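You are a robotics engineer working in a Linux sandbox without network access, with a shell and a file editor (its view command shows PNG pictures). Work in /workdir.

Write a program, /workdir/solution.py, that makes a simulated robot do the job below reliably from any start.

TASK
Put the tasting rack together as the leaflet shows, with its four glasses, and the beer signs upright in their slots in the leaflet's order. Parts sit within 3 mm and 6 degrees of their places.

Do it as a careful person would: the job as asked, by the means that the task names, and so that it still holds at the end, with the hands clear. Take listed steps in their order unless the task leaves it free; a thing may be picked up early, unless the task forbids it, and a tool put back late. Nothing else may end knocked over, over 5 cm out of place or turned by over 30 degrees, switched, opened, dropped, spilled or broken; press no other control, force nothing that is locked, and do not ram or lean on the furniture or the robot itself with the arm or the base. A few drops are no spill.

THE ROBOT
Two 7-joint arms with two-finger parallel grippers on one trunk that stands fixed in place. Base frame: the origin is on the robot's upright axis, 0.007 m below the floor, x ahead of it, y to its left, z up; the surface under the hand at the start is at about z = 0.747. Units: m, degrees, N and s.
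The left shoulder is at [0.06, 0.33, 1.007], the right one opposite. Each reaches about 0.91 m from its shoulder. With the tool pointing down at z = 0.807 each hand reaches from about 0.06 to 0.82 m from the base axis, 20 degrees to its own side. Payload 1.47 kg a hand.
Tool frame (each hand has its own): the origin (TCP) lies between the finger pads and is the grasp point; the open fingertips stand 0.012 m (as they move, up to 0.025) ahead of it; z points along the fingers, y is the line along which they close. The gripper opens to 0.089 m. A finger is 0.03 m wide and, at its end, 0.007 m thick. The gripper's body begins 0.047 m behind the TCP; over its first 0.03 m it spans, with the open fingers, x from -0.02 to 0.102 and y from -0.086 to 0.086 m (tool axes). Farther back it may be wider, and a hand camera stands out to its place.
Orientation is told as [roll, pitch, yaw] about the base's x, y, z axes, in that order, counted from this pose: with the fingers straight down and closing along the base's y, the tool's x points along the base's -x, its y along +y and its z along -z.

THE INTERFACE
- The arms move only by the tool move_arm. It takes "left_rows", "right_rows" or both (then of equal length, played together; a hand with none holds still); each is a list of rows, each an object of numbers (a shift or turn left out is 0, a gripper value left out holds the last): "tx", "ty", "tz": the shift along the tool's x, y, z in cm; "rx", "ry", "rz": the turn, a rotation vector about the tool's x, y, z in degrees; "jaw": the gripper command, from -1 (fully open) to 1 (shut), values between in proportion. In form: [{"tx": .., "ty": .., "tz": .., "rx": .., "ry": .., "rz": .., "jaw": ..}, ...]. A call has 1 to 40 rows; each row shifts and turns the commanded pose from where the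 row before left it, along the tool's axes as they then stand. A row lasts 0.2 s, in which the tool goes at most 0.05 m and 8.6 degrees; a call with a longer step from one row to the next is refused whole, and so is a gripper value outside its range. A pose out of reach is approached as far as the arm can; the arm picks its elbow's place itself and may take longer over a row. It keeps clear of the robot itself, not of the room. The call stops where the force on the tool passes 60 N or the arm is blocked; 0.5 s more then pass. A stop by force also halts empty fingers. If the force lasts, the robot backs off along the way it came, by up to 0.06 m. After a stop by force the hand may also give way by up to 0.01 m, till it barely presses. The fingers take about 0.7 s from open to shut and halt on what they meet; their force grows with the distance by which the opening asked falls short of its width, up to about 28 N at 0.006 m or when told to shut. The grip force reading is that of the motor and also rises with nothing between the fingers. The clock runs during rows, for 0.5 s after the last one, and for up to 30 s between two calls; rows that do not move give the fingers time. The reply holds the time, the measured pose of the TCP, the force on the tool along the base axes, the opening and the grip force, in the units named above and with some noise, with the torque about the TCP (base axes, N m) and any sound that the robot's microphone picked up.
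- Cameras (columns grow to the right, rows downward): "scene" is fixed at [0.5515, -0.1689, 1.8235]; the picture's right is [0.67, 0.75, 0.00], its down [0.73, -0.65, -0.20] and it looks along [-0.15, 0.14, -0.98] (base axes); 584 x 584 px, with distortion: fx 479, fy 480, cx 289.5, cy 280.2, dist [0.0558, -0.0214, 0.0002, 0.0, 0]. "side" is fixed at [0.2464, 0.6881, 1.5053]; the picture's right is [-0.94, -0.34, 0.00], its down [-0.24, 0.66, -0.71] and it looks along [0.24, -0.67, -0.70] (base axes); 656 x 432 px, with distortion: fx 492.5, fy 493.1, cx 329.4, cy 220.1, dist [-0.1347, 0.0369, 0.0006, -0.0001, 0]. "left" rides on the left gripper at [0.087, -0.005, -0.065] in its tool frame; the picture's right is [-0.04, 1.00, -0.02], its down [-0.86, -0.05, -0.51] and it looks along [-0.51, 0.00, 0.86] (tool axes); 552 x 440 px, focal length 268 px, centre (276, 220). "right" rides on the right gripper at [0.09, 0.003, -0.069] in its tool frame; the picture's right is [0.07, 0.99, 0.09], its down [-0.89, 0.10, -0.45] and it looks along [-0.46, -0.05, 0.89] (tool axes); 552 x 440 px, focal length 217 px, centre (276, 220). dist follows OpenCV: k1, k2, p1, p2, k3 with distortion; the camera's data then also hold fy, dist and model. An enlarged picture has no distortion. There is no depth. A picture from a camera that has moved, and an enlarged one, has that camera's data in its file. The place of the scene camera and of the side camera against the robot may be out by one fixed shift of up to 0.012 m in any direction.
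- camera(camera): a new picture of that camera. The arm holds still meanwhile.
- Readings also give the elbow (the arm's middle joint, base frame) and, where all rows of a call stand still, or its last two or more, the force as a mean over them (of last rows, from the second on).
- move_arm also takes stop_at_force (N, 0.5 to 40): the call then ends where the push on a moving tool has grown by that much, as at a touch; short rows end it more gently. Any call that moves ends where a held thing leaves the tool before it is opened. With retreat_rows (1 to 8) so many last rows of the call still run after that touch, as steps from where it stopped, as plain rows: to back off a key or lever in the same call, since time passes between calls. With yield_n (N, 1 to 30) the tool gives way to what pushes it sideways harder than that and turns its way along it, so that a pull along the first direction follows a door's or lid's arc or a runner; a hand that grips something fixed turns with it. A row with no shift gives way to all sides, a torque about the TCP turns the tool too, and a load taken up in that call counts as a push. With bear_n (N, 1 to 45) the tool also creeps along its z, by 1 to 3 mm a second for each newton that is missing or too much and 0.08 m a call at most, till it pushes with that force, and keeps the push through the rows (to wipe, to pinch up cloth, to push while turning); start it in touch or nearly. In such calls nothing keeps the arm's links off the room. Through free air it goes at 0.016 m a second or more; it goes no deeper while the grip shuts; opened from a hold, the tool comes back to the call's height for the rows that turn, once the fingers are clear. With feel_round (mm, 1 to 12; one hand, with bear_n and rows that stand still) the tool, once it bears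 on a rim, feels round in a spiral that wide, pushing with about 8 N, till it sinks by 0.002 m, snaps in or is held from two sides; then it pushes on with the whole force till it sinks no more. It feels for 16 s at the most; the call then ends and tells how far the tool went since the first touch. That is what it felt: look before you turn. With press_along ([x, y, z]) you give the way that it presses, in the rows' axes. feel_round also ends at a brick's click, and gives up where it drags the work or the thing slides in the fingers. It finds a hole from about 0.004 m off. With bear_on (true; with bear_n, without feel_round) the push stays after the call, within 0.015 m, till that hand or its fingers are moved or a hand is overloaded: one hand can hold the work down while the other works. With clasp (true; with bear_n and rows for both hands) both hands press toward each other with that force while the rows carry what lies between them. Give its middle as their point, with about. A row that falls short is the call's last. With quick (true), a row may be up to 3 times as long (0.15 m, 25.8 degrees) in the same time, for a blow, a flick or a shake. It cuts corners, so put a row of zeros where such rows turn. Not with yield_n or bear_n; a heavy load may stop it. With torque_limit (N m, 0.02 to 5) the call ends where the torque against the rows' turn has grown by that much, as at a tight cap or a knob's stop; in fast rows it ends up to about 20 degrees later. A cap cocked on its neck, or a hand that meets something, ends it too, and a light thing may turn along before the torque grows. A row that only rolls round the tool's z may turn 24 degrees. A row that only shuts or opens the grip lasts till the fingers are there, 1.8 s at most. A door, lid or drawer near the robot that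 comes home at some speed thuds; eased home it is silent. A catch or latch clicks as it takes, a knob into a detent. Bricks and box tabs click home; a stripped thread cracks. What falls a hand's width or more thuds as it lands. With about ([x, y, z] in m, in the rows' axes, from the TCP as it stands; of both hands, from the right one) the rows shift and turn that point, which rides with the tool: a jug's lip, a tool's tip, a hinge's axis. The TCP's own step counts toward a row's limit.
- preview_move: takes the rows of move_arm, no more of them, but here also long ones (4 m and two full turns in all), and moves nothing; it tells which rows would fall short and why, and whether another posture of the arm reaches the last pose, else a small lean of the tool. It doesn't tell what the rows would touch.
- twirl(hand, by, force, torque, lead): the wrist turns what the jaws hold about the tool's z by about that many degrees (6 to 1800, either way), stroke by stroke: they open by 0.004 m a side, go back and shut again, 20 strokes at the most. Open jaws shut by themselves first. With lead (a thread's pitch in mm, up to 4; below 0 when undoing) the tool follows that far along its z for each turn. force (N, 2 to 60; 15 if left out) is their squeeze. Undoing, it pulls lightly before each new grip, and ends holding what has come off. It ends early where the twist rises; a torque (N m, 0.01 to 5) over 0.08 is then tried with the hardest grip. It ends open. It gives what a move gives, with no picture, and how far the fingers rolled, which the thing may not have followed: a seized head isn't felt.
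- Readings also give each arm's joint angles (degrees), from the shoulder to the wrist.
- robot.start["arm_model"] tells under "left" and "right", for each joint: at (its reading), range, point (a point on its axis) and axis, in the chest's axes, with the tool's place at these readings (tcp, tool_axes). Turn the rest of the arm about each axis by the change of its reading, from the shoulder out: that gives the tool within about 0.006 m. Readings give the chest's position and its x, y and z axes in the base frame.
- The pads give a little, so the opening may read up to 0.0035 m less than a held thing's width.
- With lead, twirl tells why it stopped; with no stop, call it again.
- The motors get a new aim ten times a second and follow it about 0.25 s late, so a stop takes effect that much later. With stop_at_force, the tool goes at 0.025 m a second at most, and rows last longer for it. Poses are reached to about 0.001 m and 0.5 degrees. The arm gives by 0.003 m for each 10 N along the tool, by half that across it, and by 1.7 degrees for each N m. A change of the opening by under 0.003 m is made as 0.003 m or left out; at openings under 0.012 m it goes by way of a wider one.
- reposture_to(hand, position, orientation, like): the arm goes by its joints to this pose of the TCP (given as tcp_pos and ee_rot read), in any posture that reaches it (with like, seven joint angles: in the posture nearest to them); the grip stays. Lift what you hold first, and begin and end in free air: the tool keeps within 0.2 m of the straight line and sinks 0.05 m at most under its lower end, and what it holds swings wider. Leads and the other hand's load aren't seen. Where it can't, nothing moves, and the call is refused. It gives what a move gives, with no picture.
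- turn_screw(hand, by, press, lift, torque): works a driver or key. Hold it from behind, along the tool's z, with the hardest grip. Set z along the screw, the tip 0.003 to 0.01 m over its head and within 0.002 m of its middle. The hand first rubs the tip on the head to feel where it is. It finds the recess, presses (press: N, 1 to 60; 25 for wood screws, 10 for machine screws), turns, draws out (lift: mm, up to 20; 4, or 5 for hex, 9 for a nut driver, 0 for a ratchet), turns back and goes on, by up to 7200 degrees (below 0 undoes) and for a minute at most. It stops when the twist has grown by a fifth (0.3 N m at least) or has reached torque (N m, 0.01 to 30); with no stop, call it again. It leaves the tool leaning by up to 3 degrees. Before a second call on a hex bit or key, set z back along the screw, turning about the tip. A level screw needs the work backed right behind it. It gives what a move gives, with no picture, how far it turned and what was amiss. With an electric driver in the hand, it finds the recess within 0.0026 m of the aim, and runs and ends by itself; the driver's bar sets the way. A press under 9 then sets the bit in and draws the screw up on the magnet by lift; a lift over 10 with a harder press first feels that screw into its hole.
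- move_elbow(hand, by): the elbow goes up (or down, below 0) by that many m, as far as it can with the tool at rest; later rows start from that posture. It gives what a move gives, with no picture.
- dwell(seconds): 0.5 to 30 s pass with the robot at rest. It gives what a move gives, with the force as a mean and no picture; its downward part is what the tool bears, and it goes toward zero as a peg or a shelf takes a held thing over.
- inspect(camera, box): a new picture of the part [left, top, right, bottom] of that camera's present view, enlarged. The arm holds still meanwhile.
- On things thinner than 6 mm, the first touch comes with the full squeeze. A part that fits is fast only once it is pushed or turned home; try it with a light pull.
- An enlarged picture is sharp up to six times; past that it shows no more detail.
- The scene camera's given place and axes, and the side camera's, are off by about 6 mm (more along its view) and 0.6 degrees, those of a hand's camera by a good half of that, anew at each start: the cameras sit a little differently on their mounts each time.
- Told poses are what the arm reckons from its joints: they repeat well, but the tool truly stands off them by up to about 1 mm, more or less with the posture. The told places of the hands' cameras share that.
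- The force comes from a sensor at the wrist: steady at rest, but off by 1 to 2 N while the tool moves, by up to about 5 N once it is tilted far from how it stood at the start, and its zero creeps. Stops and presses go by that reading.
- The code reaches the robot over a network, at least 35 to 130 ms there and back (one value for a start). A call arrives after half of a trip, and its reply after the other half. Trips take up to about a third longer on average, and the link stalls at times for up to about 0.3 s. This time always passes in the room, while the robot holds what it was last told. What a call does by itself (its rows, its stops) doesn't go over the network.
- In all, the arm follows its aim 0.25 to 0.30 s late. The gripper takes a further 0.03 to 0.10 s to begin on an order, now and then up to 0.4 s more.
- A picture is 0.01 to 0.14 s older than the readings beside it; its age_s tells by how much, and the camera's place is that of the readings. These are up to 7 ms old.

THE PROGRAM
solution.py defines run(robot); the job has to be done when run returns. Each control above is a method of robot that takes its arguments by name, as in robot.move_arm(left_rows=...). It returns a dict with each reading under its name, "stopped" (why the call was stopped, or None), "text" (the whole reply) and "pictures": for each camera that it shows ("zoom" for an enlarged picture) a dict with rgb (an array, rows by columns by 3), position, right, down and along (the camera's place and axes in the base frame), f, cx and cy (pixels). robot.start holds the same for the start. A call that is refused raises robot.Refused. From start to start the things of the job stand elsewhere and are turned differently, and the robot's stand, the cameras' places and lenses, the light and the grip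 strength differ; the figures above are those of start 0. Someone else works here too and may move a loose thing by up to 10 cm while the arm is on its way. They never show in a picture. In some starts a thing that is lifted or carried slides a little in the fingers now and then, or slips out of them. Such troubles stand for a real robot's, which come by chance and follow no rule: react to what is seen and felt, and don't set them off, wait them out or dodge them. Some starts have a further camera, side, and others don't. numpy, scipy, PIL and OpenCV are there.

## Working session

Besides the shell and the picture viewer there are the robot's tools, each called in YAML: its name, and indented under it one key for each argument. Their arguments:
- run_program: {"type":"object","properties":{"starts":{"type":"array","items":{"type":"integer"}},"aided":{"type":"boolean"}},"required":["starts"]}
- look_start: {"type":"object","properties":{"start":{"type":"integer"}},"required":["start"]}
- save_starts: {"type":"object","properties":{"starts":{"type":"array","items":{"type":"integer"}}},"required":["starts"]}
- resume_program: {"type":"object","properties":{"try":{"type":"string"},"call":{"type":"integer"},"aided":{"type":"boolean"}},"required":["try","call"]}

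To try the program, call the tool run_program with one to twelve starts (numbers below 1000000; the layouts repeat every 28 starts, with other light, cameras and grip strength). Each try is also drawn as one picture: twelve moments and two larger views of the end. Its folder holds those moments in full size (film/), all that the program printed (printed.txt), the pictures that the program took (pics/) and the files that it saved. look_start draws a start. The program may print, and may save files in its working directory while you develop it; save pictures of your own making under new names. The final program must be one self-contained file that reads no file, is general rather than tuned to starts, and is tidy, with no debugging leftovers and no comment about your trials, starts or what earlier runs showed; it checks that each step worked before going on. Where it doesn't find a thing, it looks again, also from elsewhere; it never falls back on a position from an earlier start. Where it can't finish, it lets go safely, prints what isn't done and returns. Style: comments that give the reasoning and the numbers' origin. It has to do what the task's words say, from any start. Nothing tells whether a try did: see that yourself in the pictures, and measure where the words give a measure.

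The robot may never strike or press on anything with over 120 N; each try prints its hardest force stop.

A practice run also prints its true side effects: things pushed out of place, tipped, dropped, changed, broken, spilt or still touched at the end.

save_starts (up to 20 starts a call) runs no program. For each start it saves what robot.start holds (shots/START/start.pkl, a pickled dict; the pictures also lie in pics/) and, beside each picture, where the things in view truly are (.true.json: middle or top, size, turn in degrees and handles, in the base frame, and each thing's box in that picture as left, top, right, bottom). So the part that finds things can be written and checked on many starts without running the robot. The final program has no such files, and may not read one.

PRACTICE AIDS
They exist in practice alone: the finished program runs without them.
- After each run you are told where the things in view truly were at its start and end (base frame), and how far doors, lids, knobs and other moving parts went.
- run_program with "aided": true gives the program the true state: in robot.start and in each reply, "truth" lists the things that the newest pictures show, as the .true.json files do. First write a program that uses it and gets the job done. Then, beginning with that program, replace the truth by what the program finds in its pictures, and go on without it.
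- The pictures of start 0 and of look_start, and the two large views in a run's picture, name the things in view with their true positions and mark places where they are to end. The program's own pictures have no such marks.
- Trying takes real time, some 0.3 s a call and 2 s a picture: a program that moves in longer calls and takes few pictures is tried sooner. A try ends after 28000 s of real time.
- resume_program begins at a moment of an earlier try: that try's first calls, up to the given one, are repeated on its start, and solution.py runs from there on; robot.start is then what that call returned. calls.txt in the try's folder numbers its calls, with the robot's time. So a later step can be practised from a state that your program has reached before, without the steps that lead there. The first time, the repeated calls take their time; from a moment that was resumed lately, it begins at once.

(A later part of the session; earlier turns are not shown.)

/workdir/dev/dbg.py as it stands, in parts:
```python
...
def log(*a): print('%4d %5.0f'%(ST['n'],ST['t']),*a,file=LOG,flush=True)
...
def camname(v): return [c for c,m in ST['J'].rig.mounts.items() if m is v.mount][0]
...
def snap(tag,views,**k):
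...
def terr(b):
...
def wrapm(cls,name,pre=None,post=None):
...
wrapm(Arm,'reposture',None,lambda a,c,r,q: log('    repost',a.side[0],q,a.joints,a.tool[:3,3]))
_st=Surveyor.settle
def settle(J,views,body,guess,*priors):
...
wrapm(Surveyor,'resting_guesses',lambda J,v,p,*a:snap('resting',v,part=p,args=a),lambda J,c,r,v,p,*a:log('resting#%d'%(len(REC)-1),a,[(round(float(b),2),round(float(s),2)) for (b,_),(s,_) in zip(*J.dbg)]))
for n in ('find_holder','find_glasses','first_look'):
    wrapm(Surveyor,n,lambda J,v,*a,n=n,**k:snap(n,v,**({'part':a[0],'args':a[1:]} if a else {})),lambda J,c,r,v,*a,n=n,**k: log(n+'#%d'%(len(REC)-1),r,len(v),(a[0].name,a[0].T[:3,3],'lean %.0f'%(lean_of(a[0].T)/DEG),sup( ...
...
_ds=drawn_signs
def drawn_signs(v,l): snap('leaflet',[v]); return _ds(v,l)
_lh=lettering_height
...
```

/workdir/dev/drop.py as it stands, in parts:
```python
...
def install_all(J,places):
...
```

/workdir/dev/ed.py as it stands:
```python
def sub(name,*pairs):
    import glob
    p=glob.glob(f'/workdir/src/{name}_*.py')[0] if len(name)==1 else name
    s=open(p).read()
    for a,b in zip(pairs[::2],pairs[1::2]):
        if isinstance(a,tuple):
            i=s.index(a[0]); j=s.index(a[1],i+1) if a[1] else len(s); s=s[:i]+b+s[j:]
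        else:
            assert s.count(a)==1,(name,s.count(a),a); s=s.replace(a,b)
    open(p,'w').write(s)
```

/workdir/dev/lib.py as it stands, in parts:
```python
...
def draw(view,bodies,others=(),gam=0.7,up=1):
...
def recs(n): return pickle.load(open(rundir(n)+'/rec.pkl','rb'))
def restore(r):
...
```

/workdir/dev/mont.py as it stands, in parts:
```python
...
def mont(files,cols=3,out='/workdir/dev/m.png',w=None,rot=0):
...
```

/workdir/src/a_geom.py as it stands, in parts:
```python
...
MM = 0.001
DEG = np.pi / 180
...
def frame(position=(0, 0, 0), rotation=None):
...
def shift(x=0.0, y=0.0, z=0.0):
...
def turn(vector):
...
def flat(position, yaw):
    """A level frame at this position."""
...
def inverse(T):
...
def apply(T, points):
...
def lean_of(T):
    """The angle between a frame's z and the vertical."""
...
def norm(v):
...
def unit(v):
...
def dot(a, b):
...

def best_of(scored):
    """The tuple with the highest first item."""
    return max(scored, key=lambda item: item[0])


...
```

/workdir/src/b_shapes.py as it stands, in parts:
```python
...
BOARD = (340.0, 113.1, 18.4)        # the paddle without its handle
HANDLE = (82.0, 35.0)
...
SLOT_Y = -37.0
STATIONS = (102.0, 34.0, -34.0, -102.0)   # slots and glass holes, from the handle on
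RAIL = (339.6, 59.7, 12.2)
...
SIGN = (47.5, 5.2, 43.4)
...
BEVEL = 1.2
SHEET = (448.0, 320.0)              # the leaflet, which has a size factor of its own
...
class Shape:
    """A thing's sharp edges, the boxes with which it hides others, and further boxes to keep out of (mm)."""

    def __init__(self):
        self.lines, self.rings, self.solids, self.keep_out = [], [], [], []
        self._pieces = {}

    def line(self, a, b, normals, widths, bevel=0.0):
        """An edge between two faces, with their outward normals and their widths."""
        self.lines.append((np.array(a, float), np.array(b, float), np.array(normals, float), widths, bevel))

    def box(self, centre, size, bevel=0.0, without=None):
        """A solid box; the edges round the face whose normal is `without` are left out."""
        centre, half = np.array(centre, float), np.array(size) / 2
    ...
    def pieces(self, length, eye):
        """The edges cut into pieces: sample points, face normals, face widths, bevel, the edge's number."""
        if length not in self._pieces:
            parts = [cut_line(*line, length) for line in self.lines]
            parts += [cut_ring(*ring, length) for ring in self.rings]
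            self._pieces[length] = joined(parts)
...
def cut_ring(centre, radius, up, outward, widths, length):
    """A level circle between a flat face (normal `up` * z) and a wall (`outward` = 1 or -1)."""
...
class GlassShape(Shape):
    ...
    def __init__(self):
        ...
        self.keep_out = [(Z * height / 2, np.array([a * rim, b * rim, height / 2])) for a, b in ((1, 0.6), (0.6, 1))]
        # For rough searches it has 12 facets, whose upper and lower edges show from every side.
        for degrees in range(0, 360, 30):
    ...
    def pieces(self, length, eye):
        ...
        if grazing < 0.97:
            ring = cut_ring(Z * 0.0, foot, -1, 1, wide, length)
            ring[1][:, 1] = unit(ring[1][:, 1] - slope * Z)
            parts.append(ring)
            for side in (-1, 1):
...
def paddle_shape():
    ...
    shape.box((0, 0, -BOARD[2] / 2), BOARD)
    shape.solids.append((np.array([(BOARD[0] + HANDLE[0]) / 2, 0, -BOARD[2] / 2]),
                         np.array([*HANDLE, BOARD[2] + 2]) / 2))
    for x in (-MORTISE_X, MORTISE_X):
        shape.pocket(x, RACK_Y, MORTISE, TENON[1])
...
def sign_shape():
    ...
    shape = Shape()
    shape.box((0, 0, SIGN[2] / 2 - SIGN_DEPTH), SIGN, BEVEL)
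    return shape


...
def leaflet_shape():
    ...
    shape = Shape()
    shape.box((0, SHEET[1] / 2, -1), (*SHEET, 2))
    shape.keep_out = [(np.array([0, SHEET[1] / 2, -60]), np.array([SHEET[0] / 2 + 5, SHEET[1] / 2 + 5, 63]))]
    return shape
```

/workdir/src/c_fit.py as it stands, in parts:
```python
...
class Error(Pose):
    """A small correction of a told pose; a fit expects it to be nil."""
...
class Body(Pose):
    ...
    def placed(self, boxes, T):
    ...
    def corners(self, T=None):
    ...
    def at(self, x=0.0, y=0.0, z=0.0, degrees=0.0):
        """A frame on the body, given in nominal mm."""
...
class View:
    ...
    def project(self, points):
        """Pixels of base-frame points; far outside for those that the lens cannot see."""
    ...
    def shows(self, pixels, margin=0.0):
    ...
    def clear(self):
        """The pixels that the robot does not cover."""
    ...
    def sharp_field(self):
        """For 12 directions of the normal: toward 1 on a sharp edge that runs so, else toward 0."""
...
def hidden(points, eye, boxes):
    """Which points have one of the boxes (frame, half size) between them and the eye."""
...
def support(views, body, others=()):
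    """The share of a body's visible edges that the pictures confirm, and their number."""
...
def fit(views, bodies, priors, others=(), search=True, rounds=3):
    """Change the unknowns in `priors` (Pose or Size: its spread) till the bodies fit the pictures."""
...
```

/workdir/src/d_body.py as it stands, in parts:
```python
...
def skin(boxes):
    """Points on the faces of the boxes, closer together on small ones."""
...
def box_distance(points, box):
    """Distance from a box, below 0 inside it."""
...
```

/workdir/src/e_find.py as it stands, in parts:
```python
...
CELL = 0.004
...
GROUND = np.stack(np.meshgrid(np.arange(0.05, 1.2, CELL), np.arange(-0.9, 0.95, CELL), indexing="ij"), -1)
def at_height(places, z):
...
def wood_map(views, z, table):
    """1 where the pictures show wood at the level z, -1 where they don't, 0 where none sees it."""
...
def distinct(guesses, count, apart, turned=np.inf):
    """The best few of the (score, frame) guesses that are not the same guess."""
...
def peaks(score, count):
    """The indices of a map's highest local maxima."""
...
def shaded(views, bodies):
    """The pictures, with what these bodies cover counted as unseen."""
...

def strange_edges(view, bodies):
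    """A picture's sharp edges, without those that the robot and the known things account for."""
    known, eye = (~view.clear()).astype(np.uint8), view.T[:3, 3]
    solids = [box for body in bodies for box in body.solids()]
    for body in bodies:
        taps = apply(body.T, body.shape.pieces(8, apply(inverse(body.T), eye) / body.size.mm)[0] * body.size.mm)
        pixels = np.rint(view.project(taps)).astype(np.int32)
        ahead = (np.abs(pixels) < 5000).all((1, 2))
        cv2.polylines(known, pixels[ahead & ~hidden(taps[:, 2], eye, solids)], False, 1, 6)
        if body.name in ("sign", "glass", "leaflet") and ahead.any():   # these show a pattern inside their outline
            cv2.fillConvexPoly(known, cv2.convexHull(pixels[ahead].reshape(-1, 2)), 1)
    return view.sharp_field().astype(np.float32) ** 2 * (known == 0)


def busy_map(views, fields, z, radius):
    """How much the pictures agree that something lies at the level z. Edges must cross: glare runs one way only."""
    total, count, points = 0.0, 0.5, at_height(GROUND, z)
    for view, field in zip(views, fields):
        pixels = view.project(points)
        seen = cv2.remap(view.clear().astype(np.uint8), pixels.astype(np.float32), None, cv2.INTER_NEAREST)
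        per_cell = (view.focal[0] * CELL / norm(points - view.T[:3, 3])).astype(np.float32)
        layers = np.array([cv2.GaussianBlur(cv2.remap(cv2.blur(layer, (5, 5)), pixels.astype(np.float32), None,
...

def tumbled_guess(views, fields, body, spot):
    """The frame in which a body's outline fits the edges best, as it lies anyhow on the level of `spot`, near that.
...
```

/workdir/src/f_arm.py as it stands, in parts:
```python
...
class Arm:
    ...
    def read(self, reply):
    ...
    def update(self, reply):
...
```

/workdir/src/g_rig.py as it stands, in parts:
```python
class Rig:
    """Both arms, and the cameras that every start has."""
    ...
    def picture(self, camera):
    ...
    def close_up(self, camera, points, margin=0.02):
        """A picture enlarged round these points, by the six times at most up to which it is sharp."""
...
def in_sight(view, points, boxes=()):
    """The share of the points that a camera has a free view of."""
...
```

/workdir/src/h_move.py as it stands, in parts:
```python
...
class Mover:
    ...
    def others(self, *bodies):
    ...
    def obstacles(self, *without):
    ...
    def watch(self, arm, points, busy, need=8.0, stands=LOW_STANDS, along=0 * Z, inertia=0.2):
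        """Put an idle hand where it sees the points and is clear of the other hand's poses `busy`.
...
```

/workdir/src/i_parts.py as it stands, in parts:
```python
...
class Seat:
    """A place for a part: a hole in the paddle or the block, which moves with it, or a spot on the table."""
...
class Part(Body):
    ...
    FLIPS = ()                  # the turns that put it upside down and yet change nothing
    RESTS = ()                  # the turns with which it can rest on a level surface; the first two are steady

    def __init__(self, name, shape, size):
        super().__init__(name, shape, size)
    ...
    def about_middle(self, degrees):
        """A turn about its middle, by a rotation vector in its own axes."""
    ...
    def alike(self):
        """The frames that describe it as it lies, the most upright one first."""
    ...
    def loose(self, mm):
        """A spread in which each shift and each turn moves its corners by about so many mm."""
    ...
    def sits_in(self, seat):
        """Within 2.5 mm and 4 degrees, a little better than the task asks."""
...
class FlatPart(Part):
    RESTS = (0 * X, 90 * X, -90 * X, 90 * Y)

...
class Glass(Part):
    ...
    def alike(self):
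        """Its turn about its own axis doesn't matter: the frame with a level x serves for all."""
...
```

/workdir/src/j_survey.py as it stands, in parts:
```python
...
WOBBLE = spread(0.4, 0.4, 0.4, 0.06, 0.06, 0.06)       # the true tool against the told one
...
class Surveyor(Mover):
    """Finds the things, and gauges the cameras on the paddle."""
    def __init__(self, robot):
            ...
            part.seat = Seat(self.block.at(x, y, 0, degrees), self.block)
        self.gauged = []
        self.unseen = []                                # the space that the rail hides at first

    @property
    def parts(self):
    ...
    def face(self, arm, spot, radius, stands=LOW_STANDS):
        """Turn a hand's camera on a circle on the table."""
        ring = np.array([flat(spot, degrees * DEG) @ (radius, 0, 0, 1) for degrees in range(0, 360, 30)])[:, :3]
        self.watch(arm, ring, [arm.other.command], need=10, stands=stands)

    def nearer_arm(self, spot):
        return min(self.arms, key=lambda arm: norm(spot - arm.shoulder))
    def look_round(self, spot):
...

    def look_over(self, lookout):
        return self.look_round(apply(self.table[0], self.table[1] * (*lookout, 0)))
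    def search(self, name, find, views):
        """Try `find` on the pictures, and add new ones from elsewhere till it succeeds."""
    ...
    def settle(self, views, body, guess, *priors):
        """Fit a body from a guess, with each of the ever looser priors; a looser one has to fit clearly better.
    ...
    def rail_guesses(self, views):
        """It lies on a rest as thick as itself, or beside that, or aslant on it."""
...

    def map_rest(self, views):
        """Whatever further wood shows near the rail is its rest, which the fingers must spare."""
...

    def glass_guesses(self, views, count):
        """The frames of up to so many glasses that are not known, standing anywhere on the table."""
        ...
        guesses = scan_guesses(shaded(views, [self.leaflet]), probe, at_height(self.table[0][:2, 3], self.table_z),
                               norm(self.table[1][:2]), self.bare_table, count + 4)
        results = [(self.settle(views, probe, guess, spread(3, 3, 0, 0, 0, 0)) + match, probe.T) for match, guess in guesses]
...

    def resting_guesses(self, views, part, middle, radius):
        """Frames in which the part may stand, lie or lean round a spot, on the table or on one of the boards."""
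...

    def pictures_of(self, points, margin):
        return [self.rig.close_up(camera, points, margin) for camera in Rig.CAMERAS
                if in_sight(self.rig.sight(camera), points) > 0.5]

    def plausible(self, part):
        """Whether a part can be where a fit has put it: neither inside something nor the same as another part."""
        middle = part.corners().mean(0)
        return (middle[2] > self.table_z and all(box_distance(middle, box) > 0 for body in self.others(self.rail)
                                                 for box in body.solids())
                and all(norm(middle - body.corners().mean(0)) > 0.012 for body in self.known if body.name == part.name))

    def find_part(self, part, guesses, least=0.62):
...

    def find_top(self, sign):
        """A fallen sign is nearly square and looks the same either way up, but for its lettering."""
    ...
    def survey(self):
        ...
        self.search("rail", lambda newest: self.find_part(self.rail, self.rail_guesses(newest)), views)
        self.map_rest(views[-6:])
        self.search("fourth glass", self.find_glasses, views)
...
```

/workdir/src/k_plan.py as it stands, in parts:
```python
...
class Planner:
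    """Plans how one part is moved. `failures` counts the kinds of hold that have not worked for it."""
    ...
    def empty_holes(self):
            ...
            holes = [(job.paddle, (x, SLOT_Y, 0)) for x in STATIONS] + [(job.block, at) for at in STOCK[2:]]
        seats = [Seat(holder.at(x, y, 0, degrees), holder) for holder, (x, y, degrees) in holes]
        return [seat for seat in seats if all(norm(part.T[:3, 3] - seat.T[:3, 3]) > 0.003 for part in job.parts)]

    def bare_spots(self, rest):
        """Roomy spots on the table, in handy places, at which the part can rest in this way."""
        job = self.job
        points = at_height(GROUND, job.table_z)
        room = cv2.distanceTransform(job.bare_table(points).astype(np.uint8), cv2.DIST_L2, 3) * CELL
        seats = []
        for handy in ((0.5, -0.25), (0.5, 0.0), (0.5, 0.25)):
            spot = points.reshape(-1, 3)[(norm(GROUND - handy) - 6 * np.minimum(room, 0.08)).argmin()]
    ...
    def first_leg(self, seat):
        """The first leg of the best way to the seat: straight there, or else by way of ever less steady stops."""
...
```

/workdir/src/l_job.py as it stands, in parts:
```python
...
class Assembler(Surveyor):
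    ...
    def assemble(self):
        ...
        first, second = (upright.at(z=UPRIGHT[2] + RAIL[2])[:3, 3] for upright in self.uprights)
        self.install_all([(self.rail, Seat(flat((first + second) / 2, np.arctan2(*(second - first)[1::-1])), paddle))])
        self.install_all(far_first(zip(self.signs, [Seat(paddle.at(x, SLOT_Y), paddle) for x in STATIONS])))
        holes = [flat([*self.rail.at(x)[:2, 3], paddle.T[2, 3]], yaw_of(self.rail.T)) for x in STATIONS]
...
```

```bash
cd /workdir && python3 - <<'E'
exec(open('dev/ed.py').read())
sub('b',
'''    """A thing's sharp edges, the boxes with which it hides others, and further boxes to keep out of (mm)."""

    def __init__(self):
        self.lines, self.rings, self.solids, self.keep_out = [], [], [], []
''','''    """A thing's form, in nominal mm. A box is its middle and its half size."""

    def __init__(self):
        self.lines, self.rings = [], []                 # its sharp edges
        self.solids = []                                # boxes that hide what is behind them
        self.keep_out = []                              # further boxes that a hand must not enter
        self.patterned = []                             # boxes that show more edges than the shape has
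''',
'''        # For rough searches it has 12''','''        self.patterned = self.keep_out
        # For rough searches it has 12''',
'''    shape.solids.append((np.array([(BOARD[0] + HANDLE[0]) / 2, 0, -BOARD[2] / 2]),
                         np.array([*HANDLE, BOARD[2] + 2]) / 2))
''','''    handle = np.array([(BOARD[0] + HANDLE[0]) / 2, 0, -BOARD[2] / 2]), np.array([*HANDLE, BOARD[2] + 2]) / 2
    shape.solids.append(handle)
    shape.patterned = [handle]
''',
'''SIGN_DEPTH), SIGN, BEVEL)
''','''SIGN_DEPTH), SIGN, BEVEL)
    shape.patterned = shape.solids
''',
'''(*SHEET, 2))
''','''(*SHEET, 2))
    shape.patterned = shape.solids
''')
sub('e',('def strange_edges','def busy_map'),'''def strange_edges(view, bodies):
    """A picture's sharp edges, without those that the robot and the known things account for."""
    known, eye = (~view.clear()).astype(np.uint8), view.T[:3, 3]
    solids = [box for body in bodies for box in body.solids()]

    def drawable(points):
        pixels = np.rint(view.project(points)).astype(np.int32)
        return pixels[(np.abs(pixels) < 5000).all((1, 2))]

    for body in bodies:
        if body.shape.lines:
            taps = apply(body.T, body.shape.pieces(8, apply(inverse(body.T), eye) / body.size.mm)[0] * body.size.mm)
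            cv2.polylines(known, drawable(taps[~hidden(taps[:, 2], eye, solids)]), False, 1, 6)
        for T, half in body.placed(body.shape.patterned, body.T):
            pixels = drawable(skin([(T, half + 0.003)])[:, None])
            if len(pixels):
                cv2.fillConvexPoly(known, cv2.convexHull(pixels), 1)
    return view.sharp_field().astype(np.float32) ** 2 * (known == 0)


''',
('def tumbled_guess','def drawn_signs'),'''def widened(field, pixels):
    """An edge field in which each edge reaches about so many pixels further, and then fades."""
    size = 2 * int(pixels / 2 + 0.5) + 1
    return np.array([cv2.blur(cv2.dilate(layer, np.ones((size + 2, size + 2))), (size, size)) for layer in field])


def tumbled_guesses(views, fields, part, spot):
    """Frames in which a part's outline fits the edges, as it rests on the level of `spot`, near that.

    Crowds of guesses are bred on ever sharper edges: one for each face that the part can rest on,
    one that begins turned as it was last, and one that leans anyhow. Each gives its best.
    """
    rng, count = np.random.default_rng(0), 3000
    middle, radius = part.middle * part.size.mm, part.extent().max() / 2
    taps, normals = Shape.pieces(part.shape, round(np.sqrt(5 * radius / MM)), None)[:2]
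    ends = taps[:, [0, -1]] * part.size.mm - middle

    def rate(turns, feet, wide_fields):
        matrices = turns.as_matrix()
        points = (ends.reshape(-1, 3) @ matrices.transpose(0, 2, 1)).reshape(len(feet), *ends.shape)
        centres = feet - Z * points[..., 2].min((1, 2))[:, None]
        score = 0.0
        for view, field in zip(views, wide_fields):
            sight = ((view.T[:3, 3] - centres)[:, None] @ matrices)[:, 0]
            first, last = np.moveaxis(view.project(points + centres[:, None, None]), 2, 0)
            # Only the silhouette counts: the edges between a face that is seen and one that is not.
            weight = norm(last - first) * ((sight @ normals[:, 0].T > 0) != (sight @ normals[:, 1].T > 0))
            heading = np.rint(np.arctan2(*((last - first) * (1, -1)).transpose(2, 0, 1)) / np.pi * 12).astype(int) % 12
            pixels = np.rint((first + last) / 2).astype(int)
            shown = view.shows(pixels)
            column, row = (pixels * shown[..., None]).transpose(2, 0, 1)
            score += dot(field[heading, row, column] * shown, weight) / (weight.sum(1) + 1e-6)
        return score / len(views), centres

    # A crowd is its turns, about which of its own axes these may change, and its places.
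    feet = spot + rng.normal(size=(count, 3)) * (1, 1, 0) * 0.45 * radius
    headings = Rotation.from_rotvec(rng.uniform(0, 2 * np.pi, (count, 1)) * Z)
    crowds = [(headings * Rotation.from_rotvec(rest * DEG), turn(rest * DEG)[2, :3], feet) for rest in part.RESTS]
    last = Rotation.from_rotvec(rng.normal(size=(count, 3)) * 8 * DEG) * Rotation.from_matrix(part.T[:3, :3])
    crowds += [(last, 1, feet), (Rotation.random(count, 0), 1, feet)]
    for blur in np.geomspace(0.003 + radius / 30, 0.001, 8):
        wide_fields = [widened(field, blur * view.focal[0] / norm(view.T[:3, 3] - spot))
                       for view, field in zip(views, fields)]
        guesses = []
        for k, (turns, free, feet) in enumerate(crowds):
            score, centres = rate(turns, feet, wide_fields)
            parents = np.tile(np.argsort(-score)[:50], 16)
            best = parents[0]
            guesses.append((score[best], frame(centres[best], turns[best].as_matrix()) @ frame(-middle)))
            steps = rng.normal(size=(len(parents), 6)) * part.loose(blur / MM) * np.linspace(0, 1, len(parents))[:, None]
            crowds[k] = (turns[parents] * Rotation.from_rotvec(steps[:, 3:] * free), free,
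                         feet[parents] + steps[:, :3] * (1, 1, 0.3))
    return guesses


''')
sub('i','RESTS = (0 * X, 90 * X, -90 * X, 90 * Y)','RESTS = (0 * X, 90 * X, 90 * Y)')
sub('j',('    def map_rest','    def glass_guesses'),'''    def map_rest(self, views, middle):
        """Whatever further wood shows round the rail's first place is its rest, which the fingers must spare."""
        z = self.table_z + RAIL[2] * MM
        wood = wood_map(shaded(views, self.known), z, self.table)
        cells = at_height(GROUND[::2, ::2][wood[::2, ::2] > 0.3], z)
        half = np.array([CELL / MM, CELL / MM, RAIL[2] / 2])
        boxes = [(cell / MM - Z * half, half) for cell in cells if norm(cell - middle) < 0.24]
        self.rest.shape.keep_out = self.rest.shape.patterned = boxes
        self.known = [*self.others(self.rest), self.rest]

    def bare_table(self, points, *without):
        """Where on the table nothing is known to stand."""
        points = at_height(points[..., :2], self.table_z + 0.01)
        free = box_distance(points, self.table) < -0.01
        for box in self.obstacles(*without):
            free &= box_distance(points, box) > 0.012
        return free

''',
'norm(self.table[1][:2]), self.bare_table, count + 4)','norm(self.table[1][:2]), lambda places: self.bare_table(places, self.rest), count + 4)',
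'''        self.unseen = []                                # the space that the rail hides at first
''','',
'self.map_rest(views[-6:])','self.map_rest(views[-6:], self.rail.T[:3, 3])',
('    def resting_guesses','    def pictures_of'),'''    def busy_spots(self, views, part, middle, radius):
        """Where something unknown shows round `middle`, on the table or on one of the boards; the likeliest first."""
        fields = [strange_edges(view, self.known) for view in views]
        extent = part.extent()
        near = (norm(GROUND - middle[:2]) < radius) & (box_distance(at_height(GROUND, self.table_z), self.table) < 0)
        surfaces, bare = [], near
        for board in {self.paddle, self.block, self.rail} & set(self.known):
            box = board.solids()[0]
            outside = box_distance(at_height(GROUND, box[0][2, 3]), (box[0], box[1] + Z))
            surfaces.append((board.T[2, 3], near & (outside < 0.005)))
            bare = bare & ((outside > -0.015) | (board is self.rail))
        spots = []
        for z, there in [(self.table_z, bare), *surfaces]:
            if there.any():
                busy = busy_map(views, fields, z + extent.min() / 2 + 0.005, np.median(extent) / 2) * there
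                spots += [(busy[peak], shift(*GROUND[peak], z)) for peak in peaks(busy, 8)]
        return [spot[:3, 3] for _, spot in distinct(spots, 8, 0.015)]

    def resting_guesses(self, views, part, middle):
        """The frames in which the part fits enlarged pictures of a spot fairly well; the best first."""
        fields = [strange_edges(view, self.known) for view in views]
        guesses = [guess for spot in self.busy_spots(views, part, middle, 0.04)[:2]
                   for guess in tumbled_guesses(views, fields, part, spot)]
        results = [(self.confirm(views, part, guess), part.T) for _, guess in distinct(guesses, 5, 0.004, 10 * DEG)]
        return [T for score, T in distinct(results, 2, 0.004) if score > 0.6]

    def confirm(self, views, part, guess):
        """Fit a part from a guess, and line the pictures up on it. Returns the share of its edges that they show."""
        views = [copy.copy(view) for view in views]
        for view in views:
            view.wobble = Error()
        self.settle(views, part, guess, part.loose(1.5), part.loose(5))
        # The scene camera was gauged in pictures that were not enlarged, so it is known less well.
        priors = {view.wobble: WOBBLE * (3 if view.mount is self.rig.mounts["scene"] else 1.5) for view in views}
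        fit(views, [part], {part: part.loose(0.8) * part.SEEN, **priors}, self.known)
        share, count = support(views, part, self.known)
        return share * count / (count + 6) * self.plausible(part)

''')
E
cat > dev/t14.py <<'E'
# close-up benchmark
exec(open('/workdir/dev/lib.py').read())
for run in sys.argv[1:]:
    R=recs(run)
    for i,r in enumerate(R):
        if r['tag']!='guess': continue
        J,V,p=restore(r)
        if p.name=='rail' or not V: continue
        TR=[np.array(t['centre']) for t in r['truth'] if t['name'].endswith(p.name)]
        TR=[t for t in TR if all(norm(t-b.corners().mean(0))>0.008 for b in J.known if b.name==p.name)]
        c=p.corners().mean(0)
        TR=[t for t in TR if norm(t-c)<0.04]
        if not TR: continue
        t0=time.time(); p.T=frame(p.T[:3,3]); G=J.resting_guesses(V,p,c)
        print(run,i,p.name[0],''.join(v.cam[0] for v in V),'off %.0f'%(norm(TR[0]-c)/MM),'%.0fs'%(time.time()-t0),['%.0f:%.2f'%(norm(p.corners(T).mean(0)-TR[0])/MM,J.confirm(V,p,T)) for T in G],flush=True)
E
python3 dev/t14.py 18_0 18_2 > /tmp/a.txt & python3 dev/t14.py 18_1 18_23 > /tmp/b.txt; wait; cat /tmp/a.txt /tmp/b.txt
```

```text
18_0 13 u lr off 18 4s ['1:0.91', '1:0.91']
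18_0 23 u rs off 9 4s ['1:0.84', '1:0.85']
18_0 27 u rs off 3 4s ['2:0.88', '2:0.89']
18_0 37 u lr off 31 5s ['1:0.90', '1:0.89']
18_0 39 u lr off 1 4s ['1:0.90']
18_0 49 s lr off 1 4s ['1:0.94', '4:0.71']
18_0 52 s lr off 1 4s ['0:0.88', '3:0.76']
18_0 53 s lr off 0 4s ['1:0.91', '2:0.67']
18_0 58 s lr off 6 5s ['6:0.62']
18_0 63 s lr off 5 4s ['6:0.62']
18_0 70 s rs off 23 4s ['1:0.82', '1:0.82']
18_0 109 s lrs off 2 6s ['1:0.90', '1:0.90']
18_0 131 s lr off 29 3s ['1:0.90', '2:0.85']
18_0 145 s rs off 3 4s ['1:0.87', '3:0.64']
18_0 164 s lr off 2 3s ['1:0.94', '1:0.94']
18_0 174 s lr off 0 4s ['1:0.93', '1:0.86']
18_0 175 s lr off 1 4s ['1:0.92', '2:0.85']
18_0 176 s lr off 1 4s ['0:0.90', '1:0.81']
18_2 9 u lr off 5 4s ['1:0.90', '1:0.90']
18_2 13 u lr off 3 3s ['1:0.90', '2:0.90']
18_2 23 u lr off 2 4s ['1:0.91']
18_2 38 s lr off 3 4s ['1:0.94', '1:0.94']
18_2 50 s lr off 28 4s ['64:0.59']
18_2 60 s ls off 1 4s ['1:0.86']
18_2 70 s lr off 2 4s ['1:0.94', '1:0.94']
18_2 89 s lr off 2 4s ['1:0.92', '1:0.92']
18_1 9 u lr off 30 4s ['1:0.94', '1:0.94']
18_1 13 u lr off 7 4s ['1:0.95', '1:0.94']
18_1 21 u lr off 31 4s ['1:0.88']
18_1 23 u lr off 3 4s ['1:0.91']
18_1 31 s lr off 27 4s ['3:0.62']
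18_1 41 s ls off 2 4s ['3:0.85', '3:0.71']
18_1 58 s lrs off 27 6s ['2:0.92', '5:0.80']
18_1 62 s lrs off 7 6s ['5:0.82', '5:0.70']
18_1 74 s lr off 2 2s ['0:0.91']
18_1 112 s lrs off 5 6s ['1:0.92', '1:0.91']
18_1 126 s lrs off 4 6s ['1:0.91', '2:0.68']
18_1 138 s lrs off 28 5s ['3:0.90', '6:0.84']
18_1 150 s lr off 11 4s ['4:0.92', '12:0.79']
18_1 157 s lrs off 1 6s ['5:0.80', '4:0.72']
18_1 164 s rs off 34 4s ['3:0.85', '10:0.68']
18_1 173 s r off 37 2s ['1:0.85', '16:0.82']
18_1 177 s lrs off 12 6s ['1:0.83', '4:0.67']
18_1 181 s lrs off 39 7s ['1:0.92']
18_1 184 s lrs off 1 6s ['1:0.90', '4:0.67']
18_23 9 u lr off 1 3s ['2:0.91']
18_23 11 u lr off 6 3s ['2:0.81']
18_23 26 u rs off 6 4s ['3:0.74', '18:0.66']
18_23 43 s rs off 19 4s ['1:0.87', '1:0.87']
18_23 48 s rs off 1 4s ['0:0.88', '1:0.88']
18_23 62 s lr off 2 2s ['1:0.93', '1:0.92']
18_23 76 s lrs off 20 5s ['1:0.92', '1:0.92']
18_23 81 s lrs off 19 5s ['1:0.90', '1:0.92']
18_23 83 s ls off 26 3s ['2:0.79', '18:0.67']
18_23 99 s l off 26 2s ['19:0.61', '6:0.65']
18_23 107 s lr off 31 3s ['1:0.89', '24:0.56']
18_23 111 s lr off 23 3s ['1:0.89', '74:0.68']
18_23 126 s l off 26 2s ['17:0.74']
18_23 132 s lr off 2 3s ['1:0.89', '4:0.60']
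18_23 140 s lrs off 19 5s ['0:0.87', '22:0.68']
18_23 143 s lrs off 21 5s ['0:0.86', '1:0.86']
18_23 144 s lrs off 35 5s ['0:0.84', '1:0.87']
18_23 147 s lrs off 20 5s ['1:0.87', '0:0.86']
18_23 148 s lrs off 29 5s ['0:0.86', '1:0.86']
18_23 149 s lrs off 19 5s ['0:0.83']
18_23 150 s lrs off 25 5s ['1:0.88', '20:0.72']
18_23 158 s lr off 16 3s ['1:0.87']
18_23 164 s lr off 1 3s ['1:0.87', '2:0.80']
18_23 167 s lr off 2 3s ['1:0.85']
18_23 168 s lr off 1 3s ['1:0.94', '4:0.79']
```

```bash
cd /workdir && cat > dev/t15.py <<'E'
exec(open('/workdir/dev/lib.py').read())
for run in sys.argv[1:]:
    R=recs(run)
    for i,r in enumerate(R):
        if r['tag']!='resting': continue
        J,V,p=restore(r)
        if not V: print(run,i,'no views'); continue
        TR=[np.array(t['centre']) for t in r['truth'] if t['name'].endswith(p.name)]
        TR=[t for t in TR if all(norm(t-b.corners().mean(0))>0.008 for b in J.known if b.name==p.name)]
        RS=[np.array(t['centre']) for q in R for t in q['truth'] if t['name'].endswith('rest')]
        if not TR: print(run,i,'not in view'); continue
        J.known=J.others(J.rest)
        if p.name=='sign': J.map_rest(V,RS[0]); J.rest.shape.patterned=[b for b in J.rest.shape.patterned if norm(b[0]*MM-TR[0])>0.04]
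        m,rad=r['args']; S=J.busy_spots(V,p,m,rad)
        d=[norm((s-TR[0])[:2]) for s in S]
        print(run,i,p.name[0],''.join(v.cam[0] for v in V),'r%.2f'%rad,'away %.2f'%norm((m-TR[0])[:2]),'rank',[k for k,x in enumerate(d) if x<0.035],flush=True)
E
python3 dev/t15.py 18_0 18_2 > /tmp/a.txt & python3 dev/t15.py 18_1 18_23 > /tmp/b.txt; wait; cat /tmp/a.txt /tmp/b.txt | paste - - | column -t -s$'\t'
python3 - <<'E'
exec(open('/workdir/dev/lib.py').read())
ims=[]
for run,i in (('18_0',58),('18_2',50),('18_1',31)):
    r=recs(run)[i]; J,V,p=restore(r); c=p.corners().mean(0); G=J.resting_guesses(V,p,c); p.T=G[0]; ims+=[draw(v,[p],J.known) for v in V[:2]]
mont(ims,cols=2)
E
```

```text
bash: column: command not found
```

View /workdir/dev/m.png

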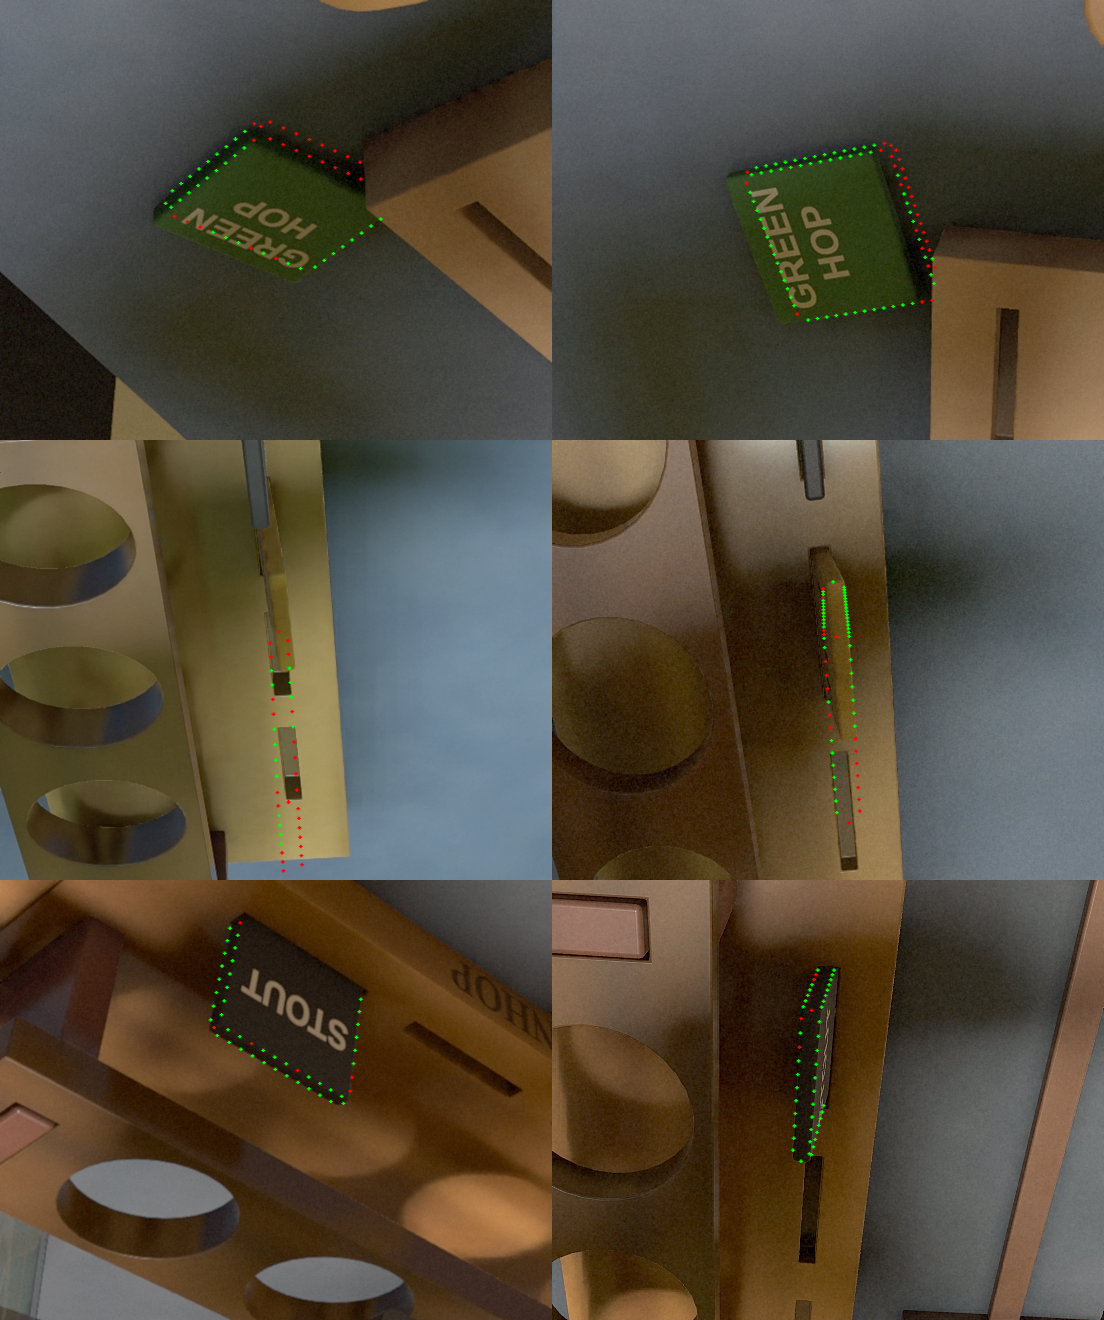

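```bash
cd /workdir && cat /tmp/a.txt /tmp/b.txt | paste - - - ; python3 - <<'E'
exec(open('dev/ed.py').read())
sub('e',('def widened','def tumbled_guesses'),'''def widened(field, pixels):
    """An edge field in which each edge reaches so many pixels further. Lettering runs every way, and counts less."""
    size = 2 * int(pixels / 2 + 0.5) + 1
    wide = np.array([cv2.blur(cv2.dilate(layer, np.ones((size + 2, size + 2))), (size, size)) for layer in field])
    return wide * (1 - 0.6 * np.roll(wide, 6, 0))


''')
E
python3 dev/t14.py 18_0 18_2 > /tmp/a.txt & python3 dev/t14.py 18_1 18_23 > /tmp/b.txt; wait; cat /tmp/a.txt /tmp/b.txt | grep -vE "\['[0-2]:0\.[89]"
```

```text
18_0 8 u lr r0.14 away 0.17 rank []	18_0 12 u lr r0.25 away 0.17 rank []	18_0 18 u rls rinf away 0.17 rank []
18_0 22 u rls rinf away 0.17 rank [1, 5]	18_0 26 u rrs rinf away 0.17 rank [1, 2]	18_0 38 u lr r0.14 away 0.00 rank [2, 5]
18_0 48 s lr r0.14 away 0.10 rank [0, 5]	18_0 57 s lr r0.14 away 0.12 rank [0, 1]	18_0 61 s lr r0.25 away 0.12 rank [0, 4]
18_0 67 s rls rinf away 0.12 rank [0, 1]	18_0 75 s lr r0.14 away 0.54 rank []	18_0 79 s lr r0.25 away 0.54 rank []
18_0 86 s lr r0.14 away 0.37 rank []	18_0 90 s lr r0.25 away 0.37 rank []	18_0 96 s rls rinf away 0.37 rank []
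18_0 100 s rls rinf away 0.37 rank [0]	18_0 104 s rrs rinf away 0.37 rank [0]	18_0 108 s lrs rinf away 0.37 rank [0]
18_0 129 s lr r0.14 away 0.07 rank []	18_0 133 s lr r0.25 away 0.07 rank []	18_0 139 s rls rinf away 0.07 rank []
18_0 143 s rls rinf away 0.07 rank [0]	18_0 162 s lr r0.14 away 0.01 rank [2]	18_2 8 u lr r0.14 away 0.17 rank []
18_2 12 u lrs r0.25 away 0.17 rank [2, 3]	18_2 22 u lr r0.14 away 0.04 rank [0, 1]	18_2 37 s lr r0.14 away 0.11 rank [0]
18_2 51 s lr r0.14 away 0.00 rank []	18_2 55 s lr r0.25 away 0.00 rank []	18_2 69 s lr r0.14 away 0.12 rank [0]
18_2 88 s lr r0.14 away 0.07 rank [0]	18_1 8 u lr r0.14 away 0.17 rank []	18_1 12 u lr r0.25 away 0.17 rank [2, 3, 6]
18_1 22 u lr r0.14 away 0.00 rank [1, 2, 4]	18_1 32 s lr r0.14 away 0.00 rank [0]	18_1 36 s lr r0.25 away 0.00 rank [3]
18_1 42 s lls rinf away 0.00 rank []	18_1 46 s rls rinf away 0.00 rank []	18_1 50 s rls rinf away 0.00 rank []
18_1 54 s lrs rinf away 0.00 rank [0]	18_1 59 s lrs r0.14 away 0.00 rank [0, 2, 5]	18_1 73 s lr r0.14 away 0.08 rank [0]
18_1 85 s lrs r0.14 away 0.09 rank []	18_1 89 s lrs r0.25 away 0.09 rank []	18_1 95 s lls rinf away 0.09 rank []
18_1 99 s rls rinf away 0.09 rank [0]	18_1 106 s lr r0.14 away 0.23 rank []	18_1 110 s lr r0.25 away 0.23 rank [0, 4]
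18_1 116 s lls rinf away 0.23 rank []	18_1 120 s rls rinf away 0.23 rank [0]	18_1 124 s rls rinf away 0.23 rank [1, 7]
18_1 139 s lrs r0.14 away 0.00 rank [5]	18_1 148 s lrs r0.14 away 0.10 rank [0]	18_1 152 s lr r0.25 away 0.10 rank []
18_1 158 s lls rinf away 0.10 rank []	18_1 162 s rls rinf away 0.10 rank []	18_1 166 s rls rinf away 0.10 rank [6]
18_1 170 s lrs rinf away 0.10 rank [2]	18_1 175 s lrs r0.14 away 0.10 rank [1, 7]	18_1 179 s lrs r0.25 away 0.10 rank []
18_23 8 u lr r0.14 away 0.09 rank [0]	18_23 20 u lrs r0.14 away 0.22 rank []	18_23 24 u lrs r0.25 away 0.22 rank [1, 3]
18_23 41 s lr r0.14 away 0.17 rank [1]	18_23 45 s lr r0.25 away 0.17 rank [0]	18_23 61 s lr r0.14 away 0.12 rank [0]
18_23 74 s lrs r0.14 away 0.03 rank [0, 1, 7]	18_23 78 s lrs r0.25 away 0.03 rank [0, 1]	18_23 84 s lls rinf away 0.03 rank [0, 3]
18_23 90 s lr r0.14 away 0.26 rank []	18_23 94 s lr r0.25 away 0.26 rank [0, 4, 7]	18_23 100 s lls rinf away 0.26 rank [0, 2]
18_23 104 s rls rinf away 0.26 rank [0, 3]	18_23 108 s rls rinf away 0.26 rank [0]	18_23 112 s lrs rinf away 0.26 rank [0, 5]
18_23 117 s lr r0.14 away 0.26 rank []	18_23 121 s lr r0.25 away 0.26 rank [0, 6]	18_23 131 s lr r0.14 away 0.04 rank [0]
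18_23 141 s lrs r0.14 away 0.02 rank [0, 1]	18_23 145 s lrs r0.25 away 0.02 rank [0, 1]	18_23 151 s lls rinf away 0.02 rank [0, 2]
18_23 155 s rls rinf away 0.02 rank [0, 3]	18_23 163 s lr r0.14 away 0.13 rank [0, 1, 2]	
18_0 58 s lr off 6 4s ['6:0.61']
18_0 63 s lr off 5 4s ['23:0.62', '6:0.61']
18_2 50 s lr off 28 4s []
18_1 41 s ls off 2 5s ['3:0.85', '5:0.64']
18_1 62 s lrs off 7 6s ['3:0.90', '4:0.79']
18_1 138 s lrs off 28 7s ['4:0.87', '3:0.88']
18_1 157 s lrs off 1 5s ['6:0.81', '4:0.71']
18_23 26 u rs off 6 4s ['2:0.75', '1:0.73']
18_23 83 s ls off 26 3s ['2:0.75']
18_23 126 s l off 26 2s ['24:0.70']
```

```bash
cd /workdir && grep -h "guess#" runs/018*/log.txt | awk '$2<100' | cut -c1-140 | head; python3 - <<'E'
exec(open('dev/ed.py').read())
sub('j',('    def confirm','    def find_top'),'''    def confirm(self, views, part, guess):
        """Fit a part from a guess, and line the pictures up on it. Returns the share of its edges that they show."""
        views = [copy.copy(view) for view in views]
        for view in views:
            view.wobble = Error()
        self.settle(views, part, guess, part.loose(1.5), part.loose(5))
        # The scene camera was gauged in pictures that were not enlarged, so it is known less well.
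        priors = {view.wobble: WOBBLE * (3 if view.mount is self.rig.mounts["scene"] else 1.5) for view in views}
        fit(views, [part], {part: part.loose(0.8) * part.SEEN, **priors}, self.known)
        share, count = support(views, part, self.known)
        return share * count / (count + 6) * self.plausible(part)

    def plausible(self, part):
        """Whether a part can be where a fit has put it: neither inside something nor the same as another part."""
        middle = part.corners().mean(0)
        return (middle[2] > self.table_z
                and all(box_distance(middle, box) > 0 for body in self.others(self.rail) for box in body.solids())
                and all(norm(middle - body.corners().mean(0)) > 0.012 for body in self.known if body.name == part.name))

    def find_part(self, part, guesses):
        """Check the guesses in enlarged pictures. One that is in doubt gets a second look, from elsewhere."""
        for guess in guesses:
            score = self.confirm(self.look_closely(part.corners(guess), 0.03), part, guess)
            if 0.55 < score <= part.PROOF:
                views = self.look_closely(part.corners(), 0.03, along=2 * part.T[:3, 1], inertia=-3.0)
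                score = self.confirm(views, part, part.T)
            if score > part.PROOF:
                part.T = part.alike()[0]
                self.known.append(part)
                return True
        return False

    def find_fallen(self, views, part, middle, radius):
        """Look for a part round `middle`. No spot is examined more than twice."""
        if (part is self.rail and self.find_part(part, self.rail_guesses(views))
                or part in self.glasses and self.find_part(part, self.glass_guesses(views, 1))):
            return True
        spots = [spot for spot in self.busy_spots(views, part, middle, radius, 0.035)
                 if sum(norm(spot - other) < 0.025 for other in self.examined) < 2]
        for spot in spots[:3]:
            self.examined.append(spot)
            close = self.look_closely(ring(spot + 0.01 * Z, part.extent().max() / 2), 0.035)
            if self.find_part(part, self.resting_guesses(close, part, spot)):
                if part in self.signs:
                    self.find_top(part)
                return True
        return False

    def locate(self, part, likely=()):
        """Find a part anew: where it was, all round there, where else it is likely to be, all over the table."""
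        middle, part.seat = at_height(part.T[:2, 3], self.table_z), None
        self.known, self.examined = self.others(part), []
        if self.find_part(part, [part.T] + [T for T in likely if norm(T[:2, 3] - middle[:2]) < 0.03]):
            return
        near = self.nearer_arm(middle)
        for radius in (0.14, 0.26):                     # it may have been moved by 10 cm, or bounced farther
            for arm in (near, near.other):
                self.face(arm, middle, radius)
            if self.find_fallen(self.pictures_of(middle[None], radius + 0.03), part, middle, radius):
                return
        if not self.find_part(part, likely):
            self.search(part.name, lambda views: views and self.find_fallen(views[-3:], part, middle, np.inf), [])

''',
'    def busy_spots(self, views, part, middle, radius):','    def busy_spots(self, views, part, middle, radius, apart):',
'distinct(spots, 8, 0.015)','distinct(spots, 12, apart)',
'self.busy_spots(views, part, middle, 0.04)[:2]','self.busy_spots(views, part, middle, 0.04, 0.015)[:2]',
('        ring = np.array','    def nearer_arm'),'''        self.watch(arm, ring(spot, radius), [arm.other.command], need=10, stands=stands)

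''',
'    def look_over(self, lookout):','''    def pictures_of(self, points, margin):
        return [self.rig.close_up(camera, points, margin) for camera in Rig.CAMERAS
                if in_sight(self.rig.sight(camera), points) > 0.5]

    def look_closely(self, points, margin, along=0 * Z, inertia=2.0):
        near = self.nearer_arm(points.mean(0))
        self.watch(near, points, [near.other.command], along=along, inertia=inertia)
        self.watch(near.other, points, [near.command], inertia=inertia)
        return self.pictures_of(points, margin)

    def look_over(self, lookout):''',
'''        self.gauged = []
''','''        self.gauged = []                                # the pictures in which the cameras are gauged
        self.examined = []                              # the spots at which a lost part was looked for
''')
sub('a','def best_of','''def ring(centre, radius):
    """Twelve points on a level circle."""
    return np.array([apply(flat(centre, degrees * DEG), X * radius) for degrees in range(0, 360, 30)])


def best_of''')
sub('b','''            parts += [cut_ring(*ring, length) for ring in self.rings]''','''            parts += [cut_ring(*circle, length) for circle in self.rings]''',
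'''            ring = cut_ring(Z * 0.0, foot, -1, 1, wide, length)
            ring[1][:, 1] = unit(ring[1][:, 1] - slope * Z)
            parts.append(ring)''','''            base = cut_ring(Z * 0.0, foot, -1, 1, wide, length)
            base[1][:, 1] = unit(base[1][:, 1] - slope * Z)
            parts.append(base)''')
sub('i','''the first two are steady
''','''the first two are steady
    PROOF = 0.62                # the share of its edges that other things' edges don't match by chance
''',
'''90 * X, 90 * Y)
''','''90 * X, 90 * Y)
    PROOF = 0.77
''')
sub('k',('        seats = [Seat(holder.at','    def bare_spots'),'''        seats = [Seat(holder.at(x, y, 0, degrees), holder) for holder, (x, y, degrees) in holes]
        seats = [seat for seat in seats if all(norm(part.T[:3, 3] - seat.T[:3, 3]) > 0.025 for part in job.parts)]
        if self.part in job.signs and lean_of(self.part.T) > 100 * DEG:
            # No hand turns it over at one go, but it also fits a slot on its side.
            rise = shift(z=(SIGN[0] - SIGN[2]) / 2 * job.size.mm)
            seats += [Seat(seat.T @ rise @ self.part.about_middle(roll * Y), seat.holder)
                      for seat in seats for roll in (-90, 90)]
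        return seats

''')
sub('l','''        self.install_all([(self.rail, Seat(flat((first + second) / 2, np.arctan2(*(second - first)[1::-1])), paddle))])
''','''        across, on_rest = flat((first + second) / 2, np.arctan2(*(second - first)[1::-1])), self.rail.T[:3, 3]
        self.install_all([(self.rail, Seat(across, paddle))])
        self.map_rest([self.look_round(on_rest), self.rig.picture("scene")], on_rest)   # all of it shows now
''')
sub('dev/dbg.py',('_st=Surveyor.settle','for n in (\'find_holder'),'''def pre_c(J,views,p,g):
    if ST.get('fp'): p.T=g; snap('guess',views,part=p)
wrapm(Surveyor,'confirm',pre_c,lambda J,c,r,views,p,g: ST.get('fp') and log('   guess#%d'%(len(REC)-1),'%.2f'%r,p.T[:3,3],np.round(p.T[2,:3],2),''.join(camname(v)[0] for v in views),terr(p)))
wrapm(Surveyor,'find_part',lambda J,*a:ST.update(fp=1),lambda J,c,r,p,*a:(ST.update(fp=0),r and log('FOUND',p.name,p.T[:3,3],np.round(p.T[2,:3],1),terr(p))))
wrapm(Surveyor,'resting_guesses',lambda J,v,p,*a:snap('resting',v,part=p,args=a),lambda J,c,r,v,p,*a:log('resting#%d'%(len(REC)-1),a[0],len(r)))
wrapm(Surveyor,'find_fallen',lambda J,v,p,*a:(snap('fallen',v,part=p,args=a),log('fallen#%d'%(len(REC)-1),a[1])))
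''')
E
cat > dev/d.sh <<'E'
#!/bin/bash
grep -E "DROP|MISHAP|PLAN.*RELAY|INSTALLED.*False|FOUND|fallen#|blocked|Trace" runs/$1/log.txt | grep -v "on purpose" | sed -E 's/array//g; s/ +/ /g; s/, /,/g' | cut -c1-${2:-150}
E
cat > dev/t16.py <<'E'
exec(open('/workdir/dev/lib.py').read())
R=recs('18_0'); J,V,p=restore(R[176]); print(J.confirm(V,p,p.T),p.T[:3,3],p.T[2,:3]); J.known.append(p)
free=[x for x in STATIONS if all(norm(s.T[:3,3]-J.paddle.at(x,SLOT_Y)[:3,3])>0.005 for s in J.signs)]; seat=Seat(J.paddle.at(free[-1],SLOT_Y),J.paddle)
for _ in range(4):
    t0=time.time(); r=Planner(J,p,collections.Counter()).first_leg(seat); print('%.1f'%r.cost,r.arm.side,r.grasp.kind,r.seat.T[:3,3],r.seat.T[2,:3],r.seat.holder and r.seat.holder.name,time.time()-t0); p.T=r.seat.T
    if p.sits_in(seat): break
E
python3 dev/t16.py
```

```text
  33    61    guess#2 0.97 [ 0.637 -0.054  0.769] [0.03 0.17 0.99] [('l', '0.97/116'), ('r', '0.98/135'), ('s', '1.00/228')] [ 0.6  0.2 -0.7
  33    68    guess#2 0.87 [0.579 0.124 0.763] [0. 0. 1.] [('l', '0.94/207'), ('r', '0.86/166'), ('s', '0.61/31')] [-0.  -0.1 -0.7]
  37    74    guess#2 0.93 [ 0.689 -0.044  0.766] [-0. -0.  1.] [('r', '0.99/249'), ('s', '0.90/238')] [ 0.7 -0.6  0.8]
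  33    64    guess#2 0.97 [0.591 0.173 0.758] [-0. -0.  1.] [('l', '0.98/107'), ('r', '0.99/180')] [-0.3 -0.4 -1.3]
0.8981977114322344 [0.5018 0.1873 0.7806] [ 0.0052 -0.0043 -1.    ]Traceback (most recent call last):
  File "/workdir/dev/t16.py", line 5, in <module>
    t0=time.time(); r=Planner(J,p,collections.Counter()).first_leg(seat); print('%.1f'%r.cost,r.arm.side,r.grasp.kind,r.seat.T[:3,3],r.seat.T[2,:3],r.seat.holder and r.seat.holder.name,time.time()-t0); p.T=r.seat.T
                      ~~~~~~~~~~~~~~~~~~~~~~~~~~~~~~~~~~~~~~~~~~~~^^^^^^
  File "/workdir/src/k_plan.py", line 110, in first_leg
    raise Mishap(f"no hand can bring the {self.part.name} to its place")
Mishap: no hand can bring the sign to its place
```

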